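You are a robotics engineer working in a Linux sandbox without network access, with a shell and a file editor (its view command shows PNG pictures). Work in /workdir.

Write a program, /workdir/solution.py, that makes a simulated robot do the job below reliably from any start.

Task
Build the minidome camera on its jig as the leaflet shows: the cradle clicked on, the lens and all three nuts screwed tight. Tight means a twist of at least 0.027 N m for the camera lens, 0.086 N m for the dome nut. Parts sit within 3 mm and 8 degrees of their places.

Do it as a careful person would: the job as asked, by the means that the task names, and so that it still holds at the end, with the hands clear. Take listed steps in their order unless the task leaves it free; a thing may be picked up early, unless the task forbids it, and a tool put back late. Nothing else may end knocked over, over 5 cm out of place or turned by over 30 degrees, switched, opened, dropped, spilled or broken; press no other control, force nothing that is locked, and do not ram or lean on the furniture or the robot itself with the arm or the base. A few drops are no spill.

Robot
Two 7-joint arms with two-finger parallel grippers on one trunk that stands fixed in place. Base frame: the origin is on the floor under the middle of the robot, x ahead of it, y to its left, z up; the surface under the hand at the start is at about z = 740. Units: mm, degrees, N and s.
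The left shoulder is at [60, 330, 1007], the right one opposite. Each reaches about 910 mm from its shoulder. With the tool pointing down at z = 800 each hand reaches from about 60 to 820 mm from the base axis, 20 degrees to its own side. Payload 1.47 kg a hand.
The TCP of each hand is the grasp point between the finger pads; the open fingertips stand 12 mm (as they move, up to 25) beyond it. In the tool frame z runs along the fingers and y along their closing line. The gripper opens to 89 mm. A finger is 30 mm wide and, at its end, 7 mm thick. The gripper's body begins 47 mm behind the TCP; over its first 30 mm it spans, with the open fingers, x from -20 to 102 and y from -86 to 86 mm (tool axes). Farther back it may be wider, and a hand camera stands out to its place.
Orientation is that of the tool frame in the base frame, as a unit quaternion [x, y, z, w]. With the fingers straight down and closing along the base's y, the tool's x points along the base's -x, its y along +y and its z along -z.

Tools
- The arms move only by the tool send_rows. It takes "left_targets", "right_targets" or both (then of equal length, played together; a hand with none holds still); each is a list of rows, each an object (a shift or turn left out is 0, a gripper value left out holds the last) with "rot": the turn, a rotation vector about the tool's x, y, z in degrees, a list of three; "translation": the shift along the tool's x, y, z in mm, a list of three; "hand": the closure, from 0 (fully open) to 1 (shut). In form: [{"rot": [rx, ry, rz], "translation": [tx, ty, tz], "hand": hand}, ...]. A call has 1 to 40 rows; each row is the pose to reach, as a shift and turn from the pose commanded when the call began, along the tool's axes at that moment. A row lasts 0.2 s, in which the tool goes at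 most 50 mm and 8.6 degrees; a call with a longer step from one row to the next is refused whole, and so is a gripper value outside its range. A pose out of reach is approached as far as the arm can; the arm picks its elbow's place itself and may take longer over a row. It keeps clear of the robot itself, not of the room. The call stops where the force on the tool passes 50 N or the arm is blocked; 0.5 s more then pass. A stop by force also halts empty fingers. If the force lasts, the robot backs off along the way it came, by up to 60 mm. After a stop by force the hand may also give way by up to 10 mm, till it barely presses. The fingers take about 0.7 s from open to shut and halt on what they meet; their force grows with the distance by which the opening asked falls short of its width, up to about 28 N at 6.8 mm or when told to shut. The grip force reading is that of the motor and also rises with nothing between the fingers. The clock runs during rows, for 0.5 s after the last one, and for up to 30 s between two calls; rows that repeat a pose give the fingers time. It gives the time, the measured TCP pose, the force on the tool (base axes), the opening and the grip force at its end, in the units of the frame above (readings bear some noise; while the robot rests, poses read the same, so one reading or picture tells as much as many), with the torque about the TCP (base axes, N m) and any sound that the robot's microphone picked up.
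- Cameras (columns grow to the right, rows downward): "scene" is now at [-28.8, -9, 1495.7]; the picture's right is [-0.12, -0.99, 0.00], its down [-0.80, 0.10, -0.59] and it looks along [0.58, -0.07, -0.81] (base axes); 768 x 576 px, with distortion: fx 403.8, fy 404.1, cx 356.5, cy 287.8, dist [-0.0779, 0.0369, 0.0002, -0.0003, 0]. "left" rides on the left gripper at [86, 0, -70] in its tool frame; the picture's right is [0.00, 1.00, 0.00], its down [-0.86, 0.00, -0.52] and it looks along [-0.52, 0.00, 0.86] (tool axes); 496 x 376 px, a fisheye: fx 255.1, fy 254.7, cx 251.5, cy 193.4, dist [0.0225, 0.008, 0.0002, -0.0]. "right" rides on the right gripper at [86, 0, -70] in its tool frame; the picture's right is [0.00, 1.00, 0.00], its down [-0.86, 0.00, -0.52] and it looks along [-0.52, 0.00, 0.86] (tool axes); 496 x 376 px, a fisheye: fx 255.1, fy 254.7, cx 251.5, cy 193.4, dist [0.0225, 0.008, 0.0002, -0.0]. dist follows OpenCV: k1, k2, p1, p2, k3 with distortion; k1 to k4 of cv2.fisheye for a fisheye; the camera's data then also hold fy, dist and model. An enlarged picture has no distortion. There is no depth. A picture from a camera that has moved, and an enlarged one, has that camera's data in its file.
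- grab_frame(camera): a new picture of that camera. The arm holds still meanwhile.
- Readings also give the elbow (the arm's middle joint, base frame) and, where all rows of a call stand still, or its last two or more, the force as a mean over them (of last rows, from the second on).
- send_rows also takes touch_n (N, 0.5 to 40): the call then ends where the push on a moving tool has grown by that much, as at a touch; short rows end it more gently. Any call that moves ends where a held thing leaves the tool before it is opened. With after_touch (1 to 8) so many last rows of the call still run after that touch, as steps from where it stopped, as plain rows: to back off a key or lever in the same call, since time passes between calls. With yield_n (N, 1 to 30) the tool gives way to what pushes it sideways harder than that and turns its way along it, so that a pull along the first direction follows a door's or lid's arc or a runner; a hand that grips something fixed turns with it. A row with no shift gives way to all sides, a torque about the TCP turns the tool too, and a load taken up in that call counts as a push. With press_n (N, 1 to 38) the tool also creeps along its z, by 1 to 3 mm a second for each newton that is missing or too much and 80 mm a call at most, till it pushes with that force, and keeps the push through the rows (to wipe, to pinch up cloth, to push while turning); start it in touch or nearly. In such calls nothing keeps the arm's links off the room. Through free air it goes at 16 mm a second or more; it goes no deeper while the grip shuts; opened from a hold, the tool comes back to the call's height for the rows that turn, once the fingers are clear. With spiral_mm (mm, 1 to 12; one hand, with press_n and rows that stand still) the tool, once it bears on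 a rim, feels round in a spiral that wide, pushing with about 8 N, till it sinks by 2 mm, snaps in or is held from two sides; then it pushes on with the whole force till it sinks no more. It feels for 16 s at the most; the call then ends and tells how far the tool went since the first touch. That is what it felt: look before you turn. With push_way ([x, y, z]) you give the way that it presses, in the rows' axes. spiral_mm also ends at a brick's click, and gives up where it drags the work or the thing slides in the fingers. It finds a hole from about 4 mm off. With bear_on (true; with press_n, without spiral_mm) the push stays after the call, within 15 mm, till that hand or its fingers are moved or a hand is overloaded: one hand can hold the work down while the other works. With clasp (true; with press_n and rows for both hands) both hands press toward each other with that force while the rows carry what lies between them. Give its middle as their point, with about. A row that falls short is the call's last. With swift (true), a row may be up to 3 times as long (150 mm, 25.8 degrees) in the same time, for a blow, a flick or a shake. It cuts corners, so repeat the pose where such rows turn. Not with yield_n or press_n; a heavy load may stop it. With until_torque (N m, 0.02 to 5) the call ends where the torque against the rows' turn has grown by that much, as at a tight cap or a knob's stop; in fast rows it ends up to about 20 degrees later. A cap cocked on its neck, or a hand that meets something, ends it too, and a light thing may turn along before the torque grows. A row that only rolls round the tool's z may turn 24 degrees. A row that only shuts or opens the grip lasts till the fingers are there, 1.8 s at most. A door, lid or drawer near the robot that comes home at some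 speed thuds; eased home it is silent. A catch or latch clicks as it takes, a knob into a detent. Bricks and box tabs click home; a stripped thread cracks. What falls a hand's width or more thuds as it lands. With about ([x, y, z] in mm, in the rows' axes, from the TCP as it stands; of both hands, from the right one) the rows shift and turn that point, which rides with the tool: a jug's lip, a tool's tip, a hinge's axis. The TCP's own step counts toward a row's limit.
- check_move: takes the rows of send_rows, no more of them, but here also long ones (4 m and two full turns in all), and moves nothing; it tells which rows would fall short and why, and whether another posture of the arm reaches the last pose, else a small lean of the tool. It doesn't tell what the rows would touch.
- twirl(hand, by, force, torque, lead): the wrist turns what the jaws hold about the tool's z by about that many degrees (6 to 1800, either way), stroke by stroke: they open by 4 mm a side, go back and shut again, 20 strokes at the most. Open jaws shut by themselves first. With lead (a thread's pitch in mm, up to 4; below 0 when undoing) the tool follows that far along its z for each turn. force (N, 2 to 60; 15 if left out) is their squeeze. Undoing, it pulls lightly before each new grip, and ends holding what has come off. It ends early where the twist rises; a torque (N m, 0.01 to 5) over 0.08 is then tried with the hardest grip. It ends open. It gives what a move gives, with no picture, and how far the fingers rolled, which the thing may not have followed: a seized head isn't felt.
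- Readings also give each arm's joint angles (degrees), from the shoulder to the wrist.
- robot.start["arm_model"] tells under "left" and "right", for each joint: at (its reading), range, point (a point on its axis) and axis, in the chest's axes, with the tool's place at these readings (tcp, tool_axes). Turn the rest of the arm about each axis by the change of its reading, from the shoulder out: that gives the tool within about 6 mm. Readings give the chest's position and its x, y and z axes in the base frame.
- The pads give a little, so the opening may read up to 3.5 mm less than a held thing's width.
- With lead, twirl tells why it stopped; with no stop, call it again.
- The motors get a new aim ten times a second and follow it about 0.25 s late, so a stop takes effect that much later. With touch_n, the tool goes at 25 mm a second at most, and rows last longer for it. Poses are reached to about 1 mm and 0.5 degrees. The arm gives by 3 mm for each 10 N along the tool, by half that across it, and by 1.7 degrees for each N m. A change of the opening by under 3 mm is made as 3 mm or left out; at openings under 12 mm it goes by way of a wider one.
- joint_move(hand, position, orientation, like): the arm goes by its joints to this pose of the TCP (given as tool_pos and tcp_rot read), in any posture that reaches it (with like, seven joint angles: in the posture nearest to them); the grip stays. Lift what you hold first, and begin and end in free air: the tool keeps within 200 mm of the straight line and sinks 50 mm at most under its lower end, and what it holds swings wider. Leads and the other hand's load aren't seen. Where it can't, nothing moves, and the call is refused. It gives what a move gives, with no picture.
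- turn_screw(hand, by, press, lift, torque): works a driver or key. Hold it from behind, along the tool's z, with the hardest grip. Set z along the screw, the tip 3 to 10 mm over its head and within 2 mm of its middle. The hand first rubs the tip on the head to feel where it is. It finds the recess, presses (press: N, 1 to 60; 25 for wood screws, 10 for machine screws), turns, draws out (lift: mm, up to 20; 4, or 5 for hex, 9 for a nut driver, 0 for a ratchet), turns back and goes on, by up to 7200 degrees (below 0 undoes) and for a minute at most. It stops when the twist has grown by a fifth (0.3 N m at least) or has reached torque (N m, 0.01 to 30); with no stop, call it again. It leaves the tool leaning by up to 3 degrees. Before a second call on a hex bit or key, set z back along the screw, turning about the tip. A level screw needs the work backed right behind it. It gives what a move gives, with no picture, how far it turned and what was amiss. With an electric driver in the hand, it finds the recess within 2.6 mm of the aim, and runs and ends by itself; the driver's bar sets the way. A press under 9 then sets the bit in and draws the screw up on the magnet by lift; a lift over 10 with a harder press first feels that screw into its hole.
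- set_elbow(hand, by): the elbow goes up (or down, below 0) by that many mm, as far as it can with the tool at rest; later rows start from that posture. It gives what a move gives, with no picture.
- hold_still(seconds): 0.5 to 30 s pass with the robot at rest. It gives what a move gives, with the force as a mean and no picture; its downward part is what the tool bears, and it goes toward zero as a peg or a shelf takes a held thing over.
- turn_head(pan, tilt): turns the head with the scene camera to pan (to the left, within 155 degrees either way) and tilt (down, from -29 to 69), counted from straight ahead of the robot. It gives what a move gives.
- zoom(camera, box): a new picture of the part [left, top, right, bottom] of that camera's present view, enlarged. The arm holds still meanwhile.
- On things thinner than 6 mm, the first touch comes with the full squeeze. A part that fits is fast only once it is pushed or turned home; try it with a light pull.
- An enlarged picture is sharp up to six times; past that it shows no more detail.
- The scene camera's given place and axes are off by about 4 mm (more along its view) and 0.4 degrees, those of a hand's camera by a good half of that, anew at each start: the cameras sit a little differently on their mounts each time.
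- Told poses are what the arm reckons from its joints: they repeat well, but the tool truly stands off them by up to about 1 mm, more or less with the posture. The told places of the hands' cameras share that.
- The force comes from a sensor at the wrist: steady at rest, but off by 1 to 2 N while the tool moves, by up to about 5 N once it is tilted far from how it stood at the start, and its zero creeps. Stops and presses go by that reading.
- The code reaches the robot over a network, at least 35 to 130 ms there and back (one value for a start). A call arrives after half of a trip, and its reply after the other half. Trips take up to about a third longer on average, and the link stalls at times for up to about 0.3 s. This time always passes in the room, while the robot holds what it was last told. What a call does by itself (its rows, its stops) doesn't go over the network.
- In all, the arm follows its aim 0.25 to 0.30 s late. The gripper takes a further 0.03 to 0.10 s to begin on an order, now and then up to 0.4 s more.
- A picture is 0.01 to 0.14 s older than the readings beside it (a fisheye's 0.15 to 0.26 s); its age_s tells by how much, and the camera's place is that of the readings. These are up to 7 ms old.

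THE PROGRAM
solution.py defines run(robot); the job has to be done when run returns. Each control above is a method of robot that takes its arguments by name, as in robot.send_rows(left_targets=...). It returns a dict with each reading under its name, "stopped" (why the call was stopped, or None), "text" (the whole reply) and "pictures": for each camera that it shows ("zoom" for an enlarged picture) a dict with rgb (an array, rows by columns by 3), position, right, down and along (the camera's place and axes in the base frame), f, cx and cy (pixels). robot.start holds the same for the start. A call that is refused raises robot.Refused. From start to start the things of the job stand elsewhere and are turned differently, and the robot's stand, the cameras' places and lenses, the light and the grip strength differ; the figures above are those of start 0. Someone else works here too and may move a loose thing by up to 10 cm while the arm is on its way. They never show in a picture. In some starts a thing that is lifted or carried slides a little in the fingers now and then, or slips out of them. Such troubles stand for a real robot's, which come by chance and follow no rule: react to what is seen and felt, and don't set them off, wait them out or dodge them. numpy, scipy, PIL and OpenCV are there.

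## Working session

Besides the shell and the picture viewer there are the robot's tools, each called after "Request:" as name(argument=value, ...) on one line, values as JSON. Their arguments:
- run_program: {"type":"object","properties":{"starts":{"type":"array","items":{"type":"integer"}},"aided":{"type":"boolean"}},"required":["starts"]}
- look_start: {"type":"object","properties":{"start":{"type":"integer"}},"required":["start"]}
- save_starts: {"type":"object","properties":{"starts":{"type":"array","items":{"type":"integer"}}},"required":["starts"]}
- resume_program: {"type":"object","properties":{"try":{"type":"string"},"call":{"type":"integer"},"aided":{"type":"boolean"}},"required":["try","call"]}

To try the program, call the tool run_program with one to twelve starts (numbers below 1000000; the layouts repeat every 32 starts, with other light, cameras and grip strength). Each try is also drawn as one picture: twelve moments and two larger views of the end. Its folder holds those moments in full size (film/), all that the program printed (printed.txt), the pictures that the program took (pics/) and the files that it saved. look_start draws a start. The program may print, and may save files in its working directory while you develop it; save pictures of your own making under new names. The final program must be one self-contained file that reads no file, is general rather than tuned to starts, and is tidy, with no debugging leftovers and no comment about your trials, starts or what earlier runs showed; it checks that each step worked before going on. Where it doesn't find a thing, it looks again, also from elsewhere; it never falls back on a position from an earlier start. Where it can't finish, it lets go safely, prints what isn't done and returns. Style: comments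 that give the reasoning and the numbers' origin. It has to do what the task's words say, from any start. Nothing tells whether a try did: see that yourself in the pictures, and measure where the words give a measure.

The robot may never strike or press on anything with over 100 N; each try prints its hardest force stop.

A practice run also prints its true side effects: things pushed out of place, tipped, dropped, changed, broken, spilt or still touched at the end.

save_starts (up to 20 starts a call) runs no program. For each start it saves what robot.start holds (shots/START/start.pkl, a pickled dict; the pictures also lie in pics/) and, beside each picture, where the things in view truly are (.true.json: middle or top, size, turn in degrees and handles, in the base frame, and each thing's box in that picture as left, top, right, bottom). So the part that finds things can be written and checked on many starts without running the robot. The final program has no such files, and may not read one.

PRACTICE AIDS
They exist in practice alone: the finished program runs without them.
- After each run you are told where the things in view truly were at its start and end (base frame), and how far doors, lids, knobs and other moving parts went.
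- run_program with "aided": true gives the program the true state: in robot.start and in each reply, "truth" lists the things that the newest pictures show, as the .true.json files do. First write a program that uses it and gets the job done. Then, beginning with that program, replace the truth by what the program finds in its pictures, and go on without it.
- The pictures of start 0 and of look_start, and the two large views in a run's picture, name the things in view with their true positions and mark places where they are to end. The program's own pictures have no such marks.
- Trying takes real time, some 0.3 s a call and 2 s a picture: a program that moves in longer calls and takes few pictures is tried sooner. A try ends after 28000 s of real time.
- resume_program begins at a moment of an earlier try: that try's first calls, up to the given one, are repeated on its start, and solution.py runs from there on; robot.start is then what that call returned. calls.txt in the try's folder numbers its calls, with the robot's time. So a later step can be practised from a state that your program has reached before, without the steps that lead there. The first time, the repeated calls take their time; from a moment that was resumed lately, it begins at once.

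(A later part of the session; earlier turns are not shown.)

```bash
cd /workdir && cat src/80_job.py
```

```text
# ---------------------------------------------------------------- the job

PARKED = {'right': shift(350, -305, 1180), 'left': shift(350, 330, 1180)}      # high, out of the head's view
TILTS = (0, 8, -8, 16, -16, 24, -24, 32, -32)       # a hand that leans reaches 4 mm farther for each degree
WHIMS = (0, 90, -90, 45, 140, -140, -45, 0)         # each new try at a step prefers another turn of the hand


class Job:
    def __init__(self, robot):
        self.robot, self.troubles = robot, (Trouble, robot.Refused)
        self.right, self.left = self.arms = Arm(robot, 'right'), Arm(robot, 'left')
        # The wall is not seen yet. It can be no nearer than the right arm reaches now, or when it hangs plain.
        links = self.right.chain.link_balls(self.right.joints)
        self.bench = Bench(min((links[:, 1] - links[:, 3]).min() - 1, self.right.chain.shoulder[1] - 150))
        self.correction = np.eye(4)       # from where the head's camera sees things to where they are
        self.stale = False                # things may have moved since the head last looked
        self.current = None               # the loose part being dealt with
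        self.whim = self.pan = 0

    # ------------------------------------------------------------ getting about

    def travel(self, arm, joints):
        route = self.bench.space().route(arm.chain, arm.joints, joints, arm.opening)
        if route is None:
            raise Trouble(f'no free way for the {arm.side} arm')
        arm.parked = False
        for posture in route:
            arm.jump(posture)

    def park(self, *arms):
        for arm in arms:
            if not arm.parked:
                self.travel(arm, arm.posture(PARKED[arm.side] @ turn(z=-90) @ DOWN))
                arm.parked = True

    def visit(self, arm, joints):
        self.park(*[other for other in self.arms if other is not arm])
        self.travel(arm, joints)

    def withdraw(self, arm):
        """Straight up, until the fingertips are above the finished camera (84 mm)."""
        if arm.aim[2, 3] < TABLE + 124:
            arm.go(raised(arm.aim, TABLE + 125 - arm.aim[2, 3]), rest=0)

    def nearest(self, place):
        return sorted(self.arms, key=lambda arm: norm(arm.chain.shoulder - place))

    def overlook(self, place, back):
        """Brings a hand to where its camera sees a place well. Returns its arm, or None if neither gets there."""
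        space = self.bench.space()
        ways = sorted((180, 90, -90), key=lambda way: abs(wrapped(way - 180 - self.whim)))
        for lean, arm, way in itertools.product((0, 20, 40), self.nearest(place), ways):
            tool = upright(place, bearing(arm.chain.shoulder, place)) @ turn(y=-lean) @ turn(z=way) @ DOWN
            for joints in space.postures(arm.chain, tool @ shift(z=-back), FULLY_OPEN):
                self.visit(arm, joints)
                arm.grip(FULLY_OPEN)
                return arm
        return None

    # ------------------------------------------------------------ getting ready

    def overview(self):
        """Enlarged pictures of the whole bench from the head."""
        self.park(self.left, self.right)
        self.robot.turn_head(pan=self.pan, tilt=50)
        whole = View(self.robot.grab_frame(camera='scene')['pictures']['scene'])
        windows = [whole.window(np.array([x, y, TABLE]), radius)
                   for x, radius in ((430, 185), (760, 200)) for y in (-480, -170, 140, 400)]
        views = [View(self.robot.zoom(camera='scene', box=window)['pictures']['zoom']) for window in windows]
        for view in views:
            view.pose = self.correction @ view.pose
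        return views

    def find_jig(self):
        """The head's camera is off by up to 2 cm on the bench; the hand's camera tells by how much, at the jig."""
        bench, arm = self.bench, self.right
        self.pan = -8 + self.whim / 10
        views = self.overview()
        survey = Survey(views)
        seen, support = survey.jig()
        if support < PRESENT:
            raise Trouble('the jig is not to be seen')
        bench.wall = survey.wall(seen)
        over = shift(seen[0, 3] - 110, seen[1, 3] + 30, TABLE + 200) @ turn(z=-30 - abs(self.whim) / 5) @ DOWN
        self.visit(arm, arm.posture(over))
        arm.calibrate()
        bench.jig, _, support = sight(arm.look(seen[:3, 3], 125), JIG, seen, 30, arm.hand_solids(), turns=(0,))
        if support < PRESENT:
            raise Trouble("the hand's camera does not make out the jig")
        self.correction = bench.jig @ inverse(seen)
        for view in views:
            view.pose = self.correction @ view.pose
        bench.take_stock(views)
        self.stale = False

    def feel_bench(self, arm):
        """Touches the bench near the jig: the heights that an arm reckons are off by up to a millimetre."""
        aim = self.bench.jig[:2, 3] + [-abs(self.whim), self.whim]
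        spot = min(self.bench.free_spots(arm, 20), key=lambda spot: norm(spot - aim))
        opening = 20.0
        on_bench = upright([*spot, TABLE + tip_depth(opening)], 180) @ DOWN
        self.visit(arm, arm.posture(raised(on_bench, BACK_OFF)))
        if not arm.calibrate():
            raise Trouble(f'the {arm.side} camera does not make out the fingers')
        arm.go(raised(on_bench, 25), opening, rest=0)
        arm.feel(raised(on_bench, 5), 3, mm=5)
        arm.feel(raised(on_bench, -4), 3)
        error = on_bench[2, 3] - arm.tool[2, 3]
        if abs(error) > 3:
            raise Trouble(f'the bench was felt {error:.1f} mm from where it should be')
        arm.level, arm.aim = arm.level + error, raised(arm.aim, error)
        self.withdraw(arm)

    # ------------------------------------------------------------ finding parts

    def examine(self, arm, thing, distance, rests=()):
        """Looks at a thing with the hand's camera. Returns whether it is within distance of its believed place."""
        view = arm.look(thing.middle(), thing.kind.radius + distance + 10)
        return thing.observe(view, distance, arm.hand_solids() + self.bench.blockers(thing.middle(), thing), rests)

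    def peer(self, thing):
        """Makes sure of a doubtful part, from close by. Returns whether it is there."""
        bench = self.bench
        bench.loose = [other for other in bench.loose if other.sure or other.kind is not thing.kind]
        arm = self.overlook(thing.pose[:3, 3], BACK_OFF + 30)
        if arm and self.examine(arm, thing, 40, bench.rests(thing)):
            thing.sure = True
            bench.loose = [thing] + [other for other in bench.loose
                                     if other.sure or norm(other.middle() - thing.middle()) > 20]
            bench.map_fixtures()
        return thing.sure

    def whereabouts(self, kind):
        """Where a part may be: where the head saw it, where it was lost, and what only the hands' cameras see."""
        bench = self.bench
        yield from bench.in_the_way()
        yield from [thing for thing in bench.loose if thing.kind is kind and thing.sure]
        for lead in [lead for lead in reversed(bench.leads) if lead.kind is kind][:3]:
            yield Thing(kind, lead.pose, sure=False, level=False)
        yield from bench.hints(kind, bench.survey)
        for place in itertools.product((450, 750), (-300, 0, 300), (TABLE,)):
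            arm = self.overlook(np.array(place), 220)
            if arm:
                yield from bench.hints(kind, Survey([arm.look(np.array(place), 220)]))

    def find(self, kind):
        """The part to deal with next: one that is in the way on the jig, or else one of this kind."""
        if self.stale or not any(thing.kind is kind and thing.sure for thing in self.bench.loose):
            self.bench.take_stock(self.overview())
            self.stale = False
        for thing in self.whereabouts(kind):
            if thing.sure or self.peer(thing):
                return thing
        raise Trouble(f'the {kind.name} is nowhere to be seen')

    # ------------------------------------------------------------ taking and carrying

    def plan_to_seat(self, thing):
        kind, seat, space = thing.kind, self.bench.seat_of(thing.kind), self.bench.space(thing)
        goals = [seat @ turn(z=yaw) for yaw in range(0, 360, kind.period or 15)]
        # The fingers pass between the studs with the sealing ring, and stay beside the dome with a nut.
        every = {SEAL: 60, NUT: 180}.get(kind)

        def suits(tool):
            return every is None or abs(wrapped(yaw_of(inverse(seat) @ tool @ DOWN), every)) < 8

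        if not kind.period:
            thing.pose = thing.pose @ turn(z=yaw_of(seat) - yaw_of(thing.pose))
        for tilt, arm in itertools.product(TILTS[:{SEAL: 9, NUT: 7}.get(kind, 3)], self.arms):
            plan = best_plan(arm, space, thing, grasps(kind, tilt), goals, kind.guide + HOVER, self.whim, suits)
            if plan:
                return plan
        return None

    def errands(self, thing):
        """Pairs of holds and goals that put a part on a free spot, where the right hand can take it straight down."""
        kind, back = thing.kind, inverse(thing.pose)
        spots = [shift(*spot, TABLE) for spot in self.bench.free_spots(self.right, kind.radius, thing)]
        tilts = (*TILTS, 40, -40, 50, -50)
        if lean_of(thing.pose) < 45:
            goals = [spot @ turn(z=yaw_of(thing.pose) + yaw) for spot in spots for yaw in (0, 60, -60)]
            yield from ((holds(kind, tilt), goals) for tilt in tilts for holds in (grasps, makeshifts))
            return

        def laid(footing, roll):
            pose = turn(y=-roll) @ inverse(footing) @ thing.pose
            pose = raised(pose, -carry(pose, kind.points)[:, 2].min())
            return [spot @ turn(z=heading) @ pose for spot in spots for heading in (0, 45, -45)]

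        for footing in footings(thing):
            yield [back @ footing @ righting(thing)], laid(footing, min(lean_of(thing.pose), 70))
        # Where there is no room to right it, it is first carried off as it lies.
        for tilt, footing in itertools.product(tilts, footings(thing)):
            tip = max(thing.middle()[2] - footing[2, 3] - 5, 1)
            yield [back @ footing @ pinch(kind.width, tip, way, tilt) for way in (0, 180)], laid(footing, 0)

    def plan_to_bench(self, thing):
        for lenience in (0.0, FINGER_MARGIN + 0.5):
            space = self.bench.space(thing, lenience)
            for holds, goals in self.errands(thing):
                for arm in self.nearest(thing.pose[:3, 3]):
                    plan = best_plan(arm, space, thing, holds, goals, 10.0, self.whim)
                    if plan:
                        return plan
        raise Trouble(f'no way to take the {thing.kind.name}')

    def take(self, thing, plan):
        """Looks twice on the way down, and grips. Returns False if what it sees calls for another plan."""
        arm, kind, bench = plan.arm, thing.kind, self.bench
        clear = kind.height - kind.tip      # that far back, the fingertips are above the part
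        planned, level = thing.pose, thing.level
        self.visit(arm, plan.joints)
        arm.grip(gape(kind))
        for distance, back in ((16, clear + 8), (5, clear + 3)):
            if not self.examine(arm, thing, distance, bench.rests(thing)):
                raise Trouble(f'the {kind.name} is not where it was')
            space, at_part = bench.space(thing, plan.lenience + 1), thing.pose @ plan.hold
            if (thing.level != level or lean_of(inverse(planned) @ thing.pose) > 8 or bench.is_home(thing)
                    or space.finger_slack(at_part, gape(kind)) < 0
                    or not space.allows(arm.chain, arm.joints, errand(space, thing, plan.hold, plan.goal, plan.hover))):
                self.withdraw(arm)
                bench.map_fixtures()
                return False
            arm.go(at_part @ shift(z=-back), rest=2 if distance > 5 else 0)
        arm.feel(at_part, 6, mm=4)
        if norm(gap(arm.tool, at_part)[:3]) > (1.5 if level else 3.5):
            raise Trouble(f'the fingers met something at the {kind.name}')
        if not level:       # then its height is less sure: close up to it, and feel down as far as its foot
            arm.grip(kind.grips[0])
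            arm.feel(at_part @ shift(z=kind.tip), 3)
        for _ in range(5):      # on the soft hood the fingers may stop a millimetre or two off what is asked
            arm.grip(*kind.grips)
            if kind is not HOOD or 0.3 < kind.width - arm.opening < 2:
                break
        arm.load, thing.held = thing, inverse(arm.tool) @ thing.pose
        thing.held[1, 3] = inverse(plan.hold)[1, 3]      # the fingers have drawn it to their middle
        return True

    def move(self, arm, poses, **options):
        """Leads the load through poses."""
        thing = arm.load
        try:
            if arm.holds():
                arm.follow([pose @ inverse(thing.held) for pose in poses], **options)
        finally:
            thing.pose = arm.tool @ thing.held
        if not arm.holds():
            raise Trouble(f'the fingers, at {arm.opening:.1f} mm, do not hold the {thing.kind.name}')

    def unhook(self, arm):
        """Slides the load clear of the jig's pegs. Where it sticks, a steady pull makes it creep; the grip bears 25 N."""
        thing = arm.load
        (way, distance), start = self.bench.way_out(thing), thing.pose[:2, 3]
        for _ in range(45):
            if (thing.pose[:2, 3] - start) @ way >= distance:
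                break
            pull = shift(*3 * way, -1) if norm(arm.force) < 25 else shift()      # downward, or the fingers ride up
            self.move(arm, [pull @ arm.aim @ thing.held], rest=4)

    def bring(self, arm, end):
        thing = arm.load
        self.move(arm, carrying(self.bench.space(thing), thing, inverse(thing.held), end), rest=2)

    def lower(self, arm, goal, height):
        """Feels the load down to a height above its goal. Returns the height that it got to."""
        thing = arm.load
        arm.feel(raised(goal, height) @ inverse(thing.held))
        thing.pose = arm.tool @ thing.held
        return thing.pose[2, 3] - goal[2, 3]

    def let_go(self, arm, thing):
        arm.grip(gape(thing.kind))
        arm.load = thing.held = None
        arm.go(raised(arm.aim, thing.kind.height - thing.kind.tip + 15), mm=15, rest=2)

    def set_down(self, arm):
        """Puts the load down at its haven."""
        thing = arm.load
        self.bring(arm, raised(thing.haven, 10))
        self.lower(arm, thing.haven, -3)
        thing.pose = thing.haven
        thing.sure = thing.level = lean_of(thing.haven) < 1      # let go at a slant, it will still tip or roll
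        self.let_go(arm, thing)
        self.withdraw(arm)

    # ------------------------------------------------------------ putting parts together

    def align(self, arm, goal):
        """Sees the load and what takes it in one picture. Returns the goal anew."""
        thing, bench = arm.load, self.bench
        kind, hand = thing.kind, arm.hand_solids()
        view = arm.look(goal[:3, 3] + [0, 0, kind.guide + HOVER / 2 + kind.height / 3], kind.radius + 24)
        thing.pose, thing.level = arm.tool @ thing.held, True
        if not thing.observe(view, 5, hand) or lean_of(thing.pose) > 10:
            raise Trouble(f'the {kind.name} is not in the fingers as it was taken')
        thing.held = inverse(arm.tool) @ thing.pose
        before = bench.seat_of(kind)
        under = None if kind is BASE else bench.under(kind)
        if under is None:
            pose, _, support = sight(view, JIG, bench.jig, 4, hand + bench.blockers(thing.middle()))
            bench.jig = pose if support > PRESENT else bench.jig
        else:
            solids, blockers = ((CLOSED, thing.solids()) if kind is NUT
                                else (under.kind.solids, bench.blockers(under.middle(), under)))
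            pose, _, support = sight(view, solids, under.pose, 4, hand + blockers, (0,) if under.kind.period else None)
            under.pose = pose if support > PRESENT else under.pose
        return bench.seat_of(kind) @ inverse(before) @ goal

    def insert(self, arm, goal):
        """Feels the load down into its seat. If it stands on the rim, it looks again, and then tries round about."""
        thing = arm.load
        kind = thing.kind
        stop = max(kind.drop, kind.proud) + (1.0 if kind is LENS else 2.0)      # the lens has but 2 mm of lead-in
        around = [*polar(1.0, np.arange(0, 360, 90)).T, *polar(2.0, np.arange(0, 360, 60)).T]
        for number, offset in enumerate([(0, 0), (0, 0), *around]):
            if number < 2:
                goal = self.align(arm, goal)
            aim = shift(*offset) @ goal
            self.move(arm, between(arm.aim @ thing.held, raised(aim, kind.guide + 3), mm=4))
            if self.lower(arm, aim, kind.drop or -2) < stop:
                break
            self.move(arm, between(thing.pose, raised(aim, kind.guide + (3 if number else HOVER)), mm=5), rest=2)
        else:
            raise Trouble(f'the {kind.name} does not go in')
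        arm.load = None       # from here on it stays where it is, whatever happens
        if kind.thread:
            arm.go(raised(arm.aim @ thing.held, -0.5) @ turn(z=-FIRST_TURN) @ inverse(thing.held))
        self.let_go(arm, thing)
        thing.pose, thing.level = raised(aim, kind.proud), True
        if not self.examine(arm, thing, 4):
            raise Trouble(f'the {kind.name} is not where it was put')
        self.withdraw(arm)

    def mount(self, kind):
        """Puts a part in its place. One that is out of reach for that, askew or in the way goes to the bench first."""
        for _ in range(10):
            thing = self.current = self.find(kind)
            if self.bench.is_home(thing):
                self.bench.build_in(thing)
                self.current = None
                return thing
            to_seat = thing.kind is kind and thing.level and self.plan_to_seat(thing)
            plan = to_seat or self.plan_to_bench(thing)
            if not self.take(thing, plan):
                continue
            thing.haven = thing.pose if to_seat else plan.goal
            if to_seat:
                self.bring(plan.arm, raised(plan.goal, plan.hover))
                self.insert(plan.arm, plan.goal)
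            else:
                self.unhook(plan.arm)
                self.set_down(plan.arm)
        raise Trouble(f'the {kind.name} does not get to its place')

    def stand_by(self, thing, home, holds, opening, swings):
        """Brings the fingers just above a built-in part and sights it. holds gives the hand's poses for a tilt."""
        space = self.bench.space(thing)
        for tilt, arm, swing in itertools.product(TILTS[:7], self.arms, swings):
            stance = best_stance(arm, space, home, holds(tilt), opening, swing, self.whim)
            if stance:
                self.visit(arm, stance.joints)
                arm.go(raised(home @ stance.hold, 24), opening, rest=2)
                self.inspect(arm, thing)
                home[:2, 3] = thing.pose[:2, 3]
                return stance
        raise Trouble(f'no way to get at the {thing.kind.name}')

    def inspect(self, arm, thing):
        """Sights a built-in part. Returns whether it is as high as it should be, and level."""
        believed = thing.pose.copy()
        there = self.examine(arm, thing, 4)
        believed[:2, 3], as_believed = thing.pose[:2, 3], thing.level
        thing.pose, thing.level = believed, True
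        if not there:
            raise Trouble(f'the {thing.kind.name} is not in its place')
        return as_believed

    def home_of(self, thing):
        return raised(thing.pose, self.bench.jig[2, 3] + thing.kind.seat - thing.pose[2, 3])

    def click(self, cradle):
        """Presses the cradle's rim with the fingertips; in the grip it would slide before it snaps, at about 22 N."""
        opening, home = 21.3, self.home_of(cradle)      # that opening puts the middle of each fingertip on the rim
        stance = self.stand_by(cradle, home, lambda tilt: [pinch(opening, CRADLE.height, way, tilt) for way in SIDES],
                               opening, swings=(0,))
        arm, on_rim = stance.arm, home @ stance.hold
        arm.go(raised(on_rim, 7), rest=0)
        arm.feel(raised(on_rim, -2), 3, mm=2)
        press = {'push_way': (-on_rim[2, :3]).round(3).tolist()}
        for force in (26, 35):
            arm.follow([arm.aim], rest=9, press_n=force, yield_n=2, **press)
            snapped = 'snap' in arm.heard
            if snapped:
                break
        for force in (14, 2):      # eased off, as the wrist would otherwise spring sideways
            with contextlib.suppress(Trouble):      # fingers that come off the rim may report a lost load
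                arm.follow([arm.aim], rest=6, press_n=force, yield_n=1, **press)
        proud = arm.tool[2, 3] - on_rim[2, 3]
        self.withdraw(arm)
        if not snapped and proud > CRADLE.proud / 2:
            raise Trouble('the sensor cradle has not clicked on')
        cradle.pose = home

    def screw(self, thing, tight):
        """Runs a lens or nut down and, if asked, tightens it."""
        kind, home = thing.kind, self.home_of(thing)

        def holds(tilt):
            if kind is LENS:
                return grasps(kind, tilt)
            # Set 4 mm outward, the turning fingers keep clear of the dome.
            return [shift(4) @ pinch(kind.width, kind.tip, way, tilt) for way in (0, 180)]

        stance = self.stand_by(thing, home, holds, kind.width + AJAR, kind.thread.swings)
        arm, strokes = stance.arm, Strokes(stance, thing, home)
        arm.feel(strokes.tool(0), 6, mm=4)
        if norm(gap(arm.tool, strokes.tool(0))[:3]) > 1.5:
            raise Trouble(f'the fingers met something at the {kind.name}')
        # The count is spent first: strokes that are cut short must not be made twice.
        blind, thing.free_turn, thing.pose = thing.free_turn, 0, raised(home, 0.3)
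        strokes.run_down(blind)
        if tight:
            strokes.tighten()
        arm.play(strokes.arc(0, strokes.ajar, step=25.1), swift=True)
        arm.go(raised(arm.aim, 24), rest=2)
        if tight and not self.inspect(arm, thing):
            raise Trouble(f'the {kind.name} is tight but not home')
        self.withdraw(arm)

    # ------------------------------------------------------------ the whole of it

    def recover(self):
        """Frees the hands: a load goes back to where it can lie, and the fingers open and rise."""
        self.stale = True
        if self.current:
            self.bench.leads.append(Thing(self.current.kind, self.current.pose))
            self.current = None
        for arm in self.arms:
            if arm.holds():
                self.set_down(arm)
            elif not arm.parked:
                self.release(arm)

    def release(self, arm):
        arm.grip(min(arm.opening + AJAR, FULLY_OPEN))
        arm.load = None
        self.withdraw(arm)

    def persist(self, step, *details):
        """Carries out a step, and after any trouble frees the hands and begins it anew."""
        for number, whim in enumerate(WHIMS * 2):
            self.whim = whim
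            try:
                if number:
                    self.recover()
                return step(*details)
            except self.troubles as trouble:
                print('Trouble:', trouble)
        raise Trouble('no further way to try')

    def build(self, to_do):
        """Follows the leaflet, striking each step off the list when it is done."""
        self.persist(self.find_jig)
        for arm in self.arms:
            self.persist(self.feel_bench, arm)
        for kind in ORDER:
            thing = self.persist(self.mount, kind)
            if kind is CRADLE:
                self.persist(self.click, thing)
            if kind.thread:
                # A nut tightened alone would lever the cover up, so all three are only run down at first.
                self.persist(self.screw, thing, kind is LENS)
            to_do.pop(0)
        # Each nut presses the cover down and so eases the others; a round takes up about a tenth of the one before.
        for nut in self.bench.built[-3:] * 3:
            self.persist(self.screw, nut, True)
        to_do.pop(0)

    def leave(self):
        """Takes the hands away; what one still holds is put down, at its haven or else straight below."""
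        with contextlib.suppress(*self.troubles):
            self.recover()
        for arm in self.arms:
            with contextlib.suppress(*self.troubles):
                if arm.holds():
                    arm.feel(raised(arm.aim, TABLE - arm.aim[2, 3]), mm=4)
                    self.release(arm)
            with contextlib.suppress(*self.troubles):
                self.park(arm)


def run(robot):
    job = Job(robot)
    to_do = [f'the {kind.name}' for kind in ORDER] + ['tightening the nuts']
    try:
        job.build(to_do)
    except Trouble as trouble:
        print('Stopped:', trouble)
    finally:
        job.leave()
        print('Not done: ' + ', '.join(to_do) if to_do else 'The camera is built.')
```

```bash
cd /workdir && cat src/40_view.py src/45_survey.py
```

```text
# ---------------------------------------------------------------- pictures and model fitting

def camera_pose(picture):
    pose = np.eye(4)
    pose[:3] = np.column_stack([picture[key] for key in ('right', 'down', 'along', 'position')])
    pose[:3, :3] = Rotation.from_matrix(pose[:3, :3]).as_matrix()
    return pose


class View:
    """One picture with the camera that took it."""

    def __init__(self, picture):
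        self.rgb = picture['rgb']
        self.pose = camera_pose(picture)
        self.focus = np.array([picture['f'], picture.get('fy', picture['f'])])
        self.centre = np.array([picture['cx'], picture['cy']])
        self.model, self.dist = picture.get('model'), picture.get('dist')
        self.size = np.array(self.rgb.shape[1::-1])
        self.smooth = cv2.GaussianBlur(self.rgb.astype(np.float32), (0, 0), 0.9)
        # Most of any picture is plain surface, so its median slope is the slope that grain alone gives.
        self.grain = float(np.median(np.linalg.norm(self.smooth[2:] - self.smooth[:-2], axis=2))) / 2
        self.silhouettes = False       # set where only the outline of black, convex shapes is to be used

    @property
    def eye(self):
        return self.pose[:3, 3]

    def project(self, points, pose=None):
        local = carry(inverse(self.pose if pose is None else pose), np.atleast_2d(points))
        flat = local[:, :2] / np.maximum(local[:, 2:], 1e-3)
        if self.model == 'fisheye':
            off = np.hypot(*local[:, :2].T)[:, None] + 1e-9
            angle = np.arctan2(off, local[:, 2:])
            flat = local[:, :2] / off * angle * np.polyval([*self.dist[::-1], 1], angle ** 2)
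        elif self.model:
            flat *= np.polyval([self.dist[4], self.dist[1], self.dist[0], 1], (flat ** 2).sum(axis=1))[:, None]
        return flat * self.focus + self.centre

    def shows(self, pixels, margin=0):
        return np.all((pixels >= margin) & (pixels <= self.size - 1 - margin), axis=1)

    def window(self, point, radius, pose=None):
        """The box of pixels round a ball, moved to lie within the picture."""
        pose = self.pose if pose is None else pose
        half = np.clip(radius / norm(point - pose[:3, 3]) * self.focus[0], self.size[1] / 12, self.size[1] / 2 - 1)
        middle = np.clip(self.project(point, pose)[0], half, self.size - 1 - half)
        return [int(round(edge)) for edge in (*middle - half, *middle + half)]

    def scale(self, point):
        """Pixels per mm at a point."""
        return self.focus[0] / carry(inverse(self.pose), point)[2]

    def sample(self, pixels):
        """Colours at a rows x columns x 2 array of pixel positions."""
        pixels = pixels.astype(np.float32)
        return cv2.remap(self.smooth, pixels[..., 0], pixels[..., 1], cv2.INTER_LINEAR,
                         borderMode=cv2.BORDER_REPLICATE)


class Trace:
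    """The visible edges of a shape in one view, each with the image edge that lies next to it."""

    def __init__(self, view, solids, pose, blockers=(), pixels_apart=5.0):
        self.view = view
        back = inverse(pose)
        spacing = pixels_apart / view.scale(pose[:3, 3])
        self.points, self.directions = visible_edges(solids, carry(back, view.eye), spacing, moved(blockers, back))
        toward = carry(back, view.eye) - self.points
        end_on = np.abs((toward * self.directions).sum(axis=1)) > 0.95 * np.linalg.norm(toward, axis=1)
        shown = view.shows(view.project(carry(pose, self.points)), 4) & ~end_on
        self.points, self.directions = self.points[shown], self.directions[shown]
        self.lay(pose)
        if view.silhouettes:
            mask = np.zeros(view.size[::-1], np.uint8)
            for solid in moved(solids, pose) + list(blockers):
                cv2.fillConvexPoly(mask, cv2.convexHull(np.round(view.project(outline([solid]))).astype(np.int32)), 1)
            sides = [np.round(self.pixels + side * self.across).astype(int) for side in (-2, 2)]
            outer = ~np.all([mask[side[:, 1], side[:, 0]] for side in sides], axis=0)
            self.points, self.directions = self.points[outer], self.directions[outer]
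            self.lay(pose)

    def lay(self, pose):
        self.pixels = self.view.project(carry(pose, self.points))
        along = self.view.project(carry(pose, self.points + 0.1 * self.directions)) - self.pixels
        self.along = along / (np.linalg.norm(along, axis=1, keepdims=True) + 1e-9)
        self.across = self.along[:, ::-1] * [1, -1]

    def match(self, pose, reach):
        """Looks across each edge for a step in colour, preferring clear steps that lie near."""
        self.lay(pose)
        if not len(self.points):
            self.offset, self.weight, self.found = np.zeros(0), np.zeros(0), self.pixels
            return
        half = int(np.ceil(reach)) + 2
        offsets = np.arange(-half, half + 1)
        grid = self.pixels[:, None] + offsets[:, None] * self.across[:, None]
        strip = sum(self.view.sample(grid + side * self.along[:, None]) for side in (-1.5, 0.0, 1.5)) / 3
        slope = np.linalg.norm(strip[:, 2:] - strip[:, :-2], axis=2) / 2
        left, middle, right = slope[:, :-2], slope[:, 1:-1], slope[:, 2:]
        peak = (middle > left) & (middle >= right) & (middle > 2.5 * self.view.grain)
        where = offsets[2:-2] + 0.5 * (right - left) / np.maximum(2 * middle - left - right, 1e-6) * peak
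        clear = middle / (middle + 6 * self.view.grain) * peak
        best = np.arange(len(where)), np.argmax(clear * np.exp(-(where / reach) ** 2), axis=1)
        self.offset, self.weight = where[best], clear[best]
        self.found = self.pixels + self.offset[:, None] * self.across

    def misses(self, pose, camera=None):
        """Distances in pixels from the matched image edges to the shape's edges at another pose."""
        return ((self.view.project(carry(pose, self.points), camera) - self.found) * self.across).sum(axis=1)

    def support(self):
        """The share of the edges that lie on an image edge."""
        return float(np.mean((self.weight > 0) & (np.abs(self.offset) < 1.2))) if len(self.points) else 0.0


def adjust(traces, misses, spread, reach):
    """One robust Gauss-Newton step for misses(step), held to zero by the prior spread of each unknown."""
    spread = np.array(spread, float)
    free = np.nonzero(spread)[0]
    miss = misses(np.zeros(len(spread)))
    slopes = np.column_stack([(misses(0.01 * np.eye(len(spread))[k]) - miss) / 0.01 for k in free])
    clear = np.concatenate([trace.weight for trace in traces])
    step = np.zeros(len(free))
    for _ in range(4):
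        weight = clear / (1 + ((miss + slopes @ step) / (0.35 * reach)) ** 2) ** 2
        information = slopes.T @ (slopes * weight[:, None]) + np.diag(spread[free] ** -2.0)
        step = -np.linalg.solve(information, slopes.T @ (weight * miss))
    whole = np.zeros(len(spread))
    whole[free] = step
    return whole


def fit(view, solids, pose, spread, blockers=(), reaches=(5, 3, 2, 1.5)):
    """Draws a shape onto the image's edges. Returns its pose and the share of edges that agree."""
    for reach in reaches:
        trace = Trace(view, solids, pose, blockers)
        if len(trace.points) < 12:
            return pose, 0.0
        for _ in range(3):
            trace.match(pose, reach)
            pose = nudged(pose, adjust([trace], lambda step: trace.misses(nudged(pose, step)), spread, reach))
    trace.match(pose, reaches[-1])
    return pose, trace.support()


def search(view, solids, poses, distance, blockers=(), keep=1):
    """Slides each pose level by up to distance, scoring the slopes across its edges. Returns the best few."""
    place = poses[0][:3, 3]
    shrink = min(1.0, 2.5 / view.scale(place))      # 2.5 px a mm is fine enough to start a fit from
    per_mm = (view.project(place + np.eye(3)[:2]) - view.project(place)).T * shrink
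    half = int(distance * np.linalg.norm(per_mm, 2)) + 1
    traces = [Trace(view, solids, pose, blockers, pixels_apart=4 / shrink) for pose in poses]
    spots = [np.round((trace.pixels + 0.5) * shrink - 0.5).astype(int) for trace in traces]
    if not len(np.vstack(spots)):
        return []
    small = cv2.resize(view.smooth, None, fx=shrink, fy=shrink, interpolation=cv2.INTER_AREA)
    low, high = np.vstack(spots).min(axis=0), np.vstack(spots).max(axis=0) + 2 * half + 1
    small = cv2.copyMakeBorder(small, *[half] * 4, cv2.BORDER_REPLICATE)[low[1]:high[1], low[0]:high[0]]
    slope_x, slope_y = cv2.Sobel(small, -1, 1, 0) / 8, cv2.Sobel(small, -1, 0, 1) / 8
    layers = []
    for cosine, sine in polar(1, np.arange(12) * 15.0).T.astype(np.float32):
        across = np.linalg.norm(cosine * slope_x + sine * slope_y, axis=2)
        along = np.linalg.norm(cosine * slope_y - sine * slope_x, axis=2)
        lined_up = np.maximum(across - 1.5 * along, 0)
        layers.append(cv2.GaussianBlur(lined_up / (lined_up + 10 * view.grain), (0, 0), 1.0))
    moves = np.stack(np.meshgrid(*[np.arange(-half, half + 1)] * 2), axis=-1) @ np.linalg.inv(per_mm).T
    allowed = np.linalg.norm(moves, axis=2) <= distance
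    found = []
    for pose, trace, pixels in zip(poses, traces, spots):
        bins = np.round(np.degrees(np.arctan2(trace.across[:, 1], trace.across[:, 0])) / 15).astype(int) % 12
        score = np.zeros(allowed.shape, np.float32)
        for (column, row), k in zip(pixels - low, bins):
            score += layers[k][row:row + 2 * half + 1, column:column + 2 * half + 1]
        peaks = (score == cv2.dilate(score, np.ones((5, 5)))) & allowed
        for k in np.argsort(-score[peaks])[:keep]:
            found.append((-score[peaks][k] / max(len(bins), 12), len(found), shift(*moves[peaks][k]) @ pose))
    return [pose for _, _, pose in sorted(found)[:keep]]


def locate(view, solids, poses, distance, spread, blockers=(), keep=3):
    """Search, then fit. Returns the best pose and the share of its edges that agree with the picture."""
    fits = [fit(view, solids, pose, spread, blockers) for pose in search(view, solids, poses, distance, blockers, keep)]
    return max(fits, key=lambda found: found[1], default=(poses[0], 0.0))


def slid(view, pose, point, rise):
    """The pose slid along the line of sight to a point, until it is higher by rise."""
    along = point - view.eye
    return shift(*(along * rise / along[2])) @ pose


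def sight(view, solids, pose, distance, blockers, turns=None):
    """Locates a shape that should stand level at the height of pose; turns are the yaws to try, unless it's round.

    A camera is surest of direction and least sure of distance. So the distance is left free in the fit, and the
    shape is then slid along the line of sight back to its known height. Returns that pose, the pose as it was
    fitted, and the share of its edges that agree.
    """
    found, support = locate(view, solids, [pose @ turn(z=yaw) for yaw in turns or (0,)], distance,
                            [3, 3, 2, 0, 0, 3 if turns else 0], blockers)
    if not support:
        return pose, pose, 0.0
    seen = carry(found, Trace(view, solids, found, blockers).points).mean(axis=0)
    return slid(view, found, seen, pose[2, 3] - found[2, 3]), found, support


# ---------------------------------------------------------------- the bench from above

TABLE = 740.0
MAP_CORNER, MAP_SIZE = np.array([270.0, -660.0]), (740, 1200)      # all that the arms can reach, 1 mm a cell
# Colours as logarithms of (brightness, red over green, blue over green), each relative to the wood around,
# which takes out the light and the camera's cast.
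COLOURS = {'wood': [(0.1, 0, 0), (-0.3, 0, 0), (-0.6, 0, 0), (0.25, -0.1, 0.02)],
           'pale': [(0.2, -0.15, 0.2), (-0.2, -0.14, 0.22)], 'slate': [(-0.7, -0.19, 0.35)],
           'black': [(-1.5, -0.1, 0.2), (-1.1, -0.08, 0.17)], 'blue': [(-0.7, -0.7, 0.95)],
           'green': [(-0.5, -0.9, -0.2)], 'red': [(-1.2, 0.65, 0.25), (-0.6, 0.5, 0.2)],
           'brass': [(-0.7, 0.2, -1.0)], 'brown': [(-0.5, 0.19, -0.06), (-1.1, 0.22, -0.05)]}
# What each part shows from above: the colours that join into its patch, and that patch's usual area in mm2.
PATCHES = {BASE: (('pale',), 6500), COVER: (('pale',), 4600), SEAL: (('blue',), 1400), BOARD: (('green',), 1100),
           INFRARED: (('red',), 1100), NUT: (('brass',), 340), CRADLE: (('slate', 'black'), 1200),
           BLOCK: (('pale', 'slate', 'black', 'blue'), 600), HOOD: (('slate', 'black'), 580),
           LENS: (('slate', 'black', 'blue'), 330)}
LEVEL = [3, 3, 0, 0, 0, 3]       # spread for fitting a thing that stands level at a known height


def disc(radius):
    return cv2.getStructuringElement(cv2.MORPH_ELLIPSE, (2 * radius + 1,) * 2)


class Survey:
    """Pictures laid side by side on the bench top (rows along x, columns along y) and sorted by colour."""

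    def __init__(self, views):
        self.views = views
        cells = np.indices(MAP_SIZE).reshape(2, -1).T + MAP_CORNER
        points = np.c_[cells, np.full(len(cells), TABLE + 6)]
        self.rgb, inset = np.zeros((*MAP_SIZE, 3), np.float32), np.zeros(MAP_SIZE)
        for view in views:
            pixels = view.project(points).reshape(*MAP_SIZE, 2)
            within = np.minimum(pixels, view.size - 1 - pixels).min(axis=2)
            self.rgb[within > inset] = view.sample(pixels)[within > inset]
            inset = np.maximum(inset, within)
        self.rgb[inset == 0] = np.median(self.rgb[inset > 0], axis=0)
        logs = np.log(self.rgb + 4)
        colour = np.dstack([logs[..., 1], logs[..., 0] - logs[..., 1], logs[..., 2] - logs[..., 1]])
        # Wood is what most of the bench shows: first take it from the whole, then from 6 cm around each cell.
        self.classes = self._sorted(colour - np.median(colour[inset > 0], axis=0))
        wood = self.mask('wood').astype(np.float32)[..., None] + 1e-3
        near = ndimage.gaussian_filter(np.dstack([colour * wood, wood])[::10, ::10], (6, 6, 0))
        self.classes = self._sorted(colour - cv2.resize(near[..., :3] / near[..., 3:], MAP_SIZE[::-1]))

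    @staticmethod
    def _sorted(colour):
        weight = np.float32([0.3, 1, 0.8])       # brightness varies most, with the slope of a face and with shade
        return np.argmin([np.min([(((colour - np.float32(one)) * weight) ** 2).sum(axis=2) for one in some], axis=0)
                          for some in COLOURS.values()], axis=0)

    def mask(self, *names):
        return np.isin(self.classes, [list(COLOURS).index(name) for name in names]).astype(np.uint8)

    def patches(self, names, area):
        """Middles of the patches of these colours with about that area; fringes under 3 mm wide are dropped."""
        mask = cv2.morphologyEx(self.mask(*names), cv2.MORPH_OPEN, disc(1))
        _, _, stats, middles = cv2.connectedComponentsWithStats(cv2.morphologyEx(mask, cv2.MORPH_CLOSE, disc(2)))
        return [middle[::-1] + MAP_CORNER for middle, size in zip(middles[1:], stats[1:, cv2.CC_STAT_AREA])
                if 0.45 < size / area < 1.9]

    def view_of(self, point):
        return max(self.views, key=lambda view: np.minimum(view.project(point), view.size - view.project(point)).min())

    def jig(self):
        """The jig's pose and how well it fits; its pegs tell which way it faces."""
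        found = [(None, 0.0)]
        for middle in self.patches(('brown',), 24000):
            place = np.r_[middle, TABLE + JIG_HEIGHT]
            poses = [upright(place, yaw) for yaw in range(0, 360, 5)]
            found.append(locate(self.view_of(place), JIG, poses, 30, LEVEL, keep=4))
        return max(found, key=lambda one: one[1])

    def wall(self, jig):
        """The y at which the bench meets the side wall: the sharpest step from dark to light right of the jig."""
        profile = np.log(np.median(self.rgb[:500, :int(jig[1, 3] - MAP_CORNER[1]) - 150, 1], axis=0) + 4)
        step = profile[6:] - profile[:-6]
        return MAP_CORNER[1] + (np.argmax(step) + 3 if step.max() > 0.1 else 0)

    def cover(self, solids, pose):
        """The cells that a shape hides, with 6 mm to spare."""
        eye, points = self.view_of(pose[:3, 3]).eye, carry(pose, outline(solids))
        cells = (eye + (points - eye) * (TABLE + 6 - eye[2]) / (points[:, 2:] - eye[2]))[:, :2] - MAP_CORNER
        mask = np.zeros(MAP_SIZE, np.uint8)
        cv2.fillConvexPoly(mask, cv2.convexHull(cells[:, ::-1].astype(np.int32)), 1)
        return cv2.dilate(mask, disc(6)) > 0

    def clutter(self, known):
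        """Cells with something on them that is not wood and not known; lone specks are dropped."""
        return cv2.morphologyEx((1 - self.mask('wood')) * ~known, cv2.MORPH_OPEN, disc(1)) > 0

    def sightings(self, kind, taken, jig):
        """Poses that a kind of part could have outside the taken cells, each with how well it fits, the best first."""
        found = []
        for middle in self.patches(*PATCHES[kind]):
            if taken[cell(middle)]:
                continue
            view = self.view_of(np.r_[middle, TABLE])
            on_jig = inside_any(JIG[:1], carry(inverse(jig), [[*middle, TABLE + 6]]))[0]
            foot = TABLE + (JIG_HEIGHT if on_jig else RACK_HEIGHT if kind is SEAL else 0)
            # A patch's middle is the middle of the part's body, seen at a slant.
            place = slid(view, shift(*middle), [*middle, TABLE + 6], foot + min(kind.height / 2, 10) - TABLE - 6)
            poses = [upright([*place[:2, 3], foot], yaw) for yaw in np.arange(0, kind.period or 1, 7.5)]
            found.append(locate(view, kind.solids, poses, 4 + kind.radius / 3, LEVEL))
        return sorted(found, key=lambda one: -one[1])


def cell(place):
    """The map's row and column under a place."""
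    return tuple(np.clip(place[:2] - MAP_CORNER, 0, np.array(MAP_SIZE) - 1).astype(int))


def wider_than(mask, width, gaps):
    """The parts of a mask that are at least this wide, once its gaps of up to twice that size are closed."""
    closed = ndimage.distance_transform_edt(ndimage.distance_transform_edt(~mask) <= gaps) > gaps
    core = ndimage.distance_transform_edt(ndimage.binary_fill_holes(closed)) > width / 2
    return ndimage.distance_transform_edt(~core) <= width / 2 + 2 if core.any() else core
```

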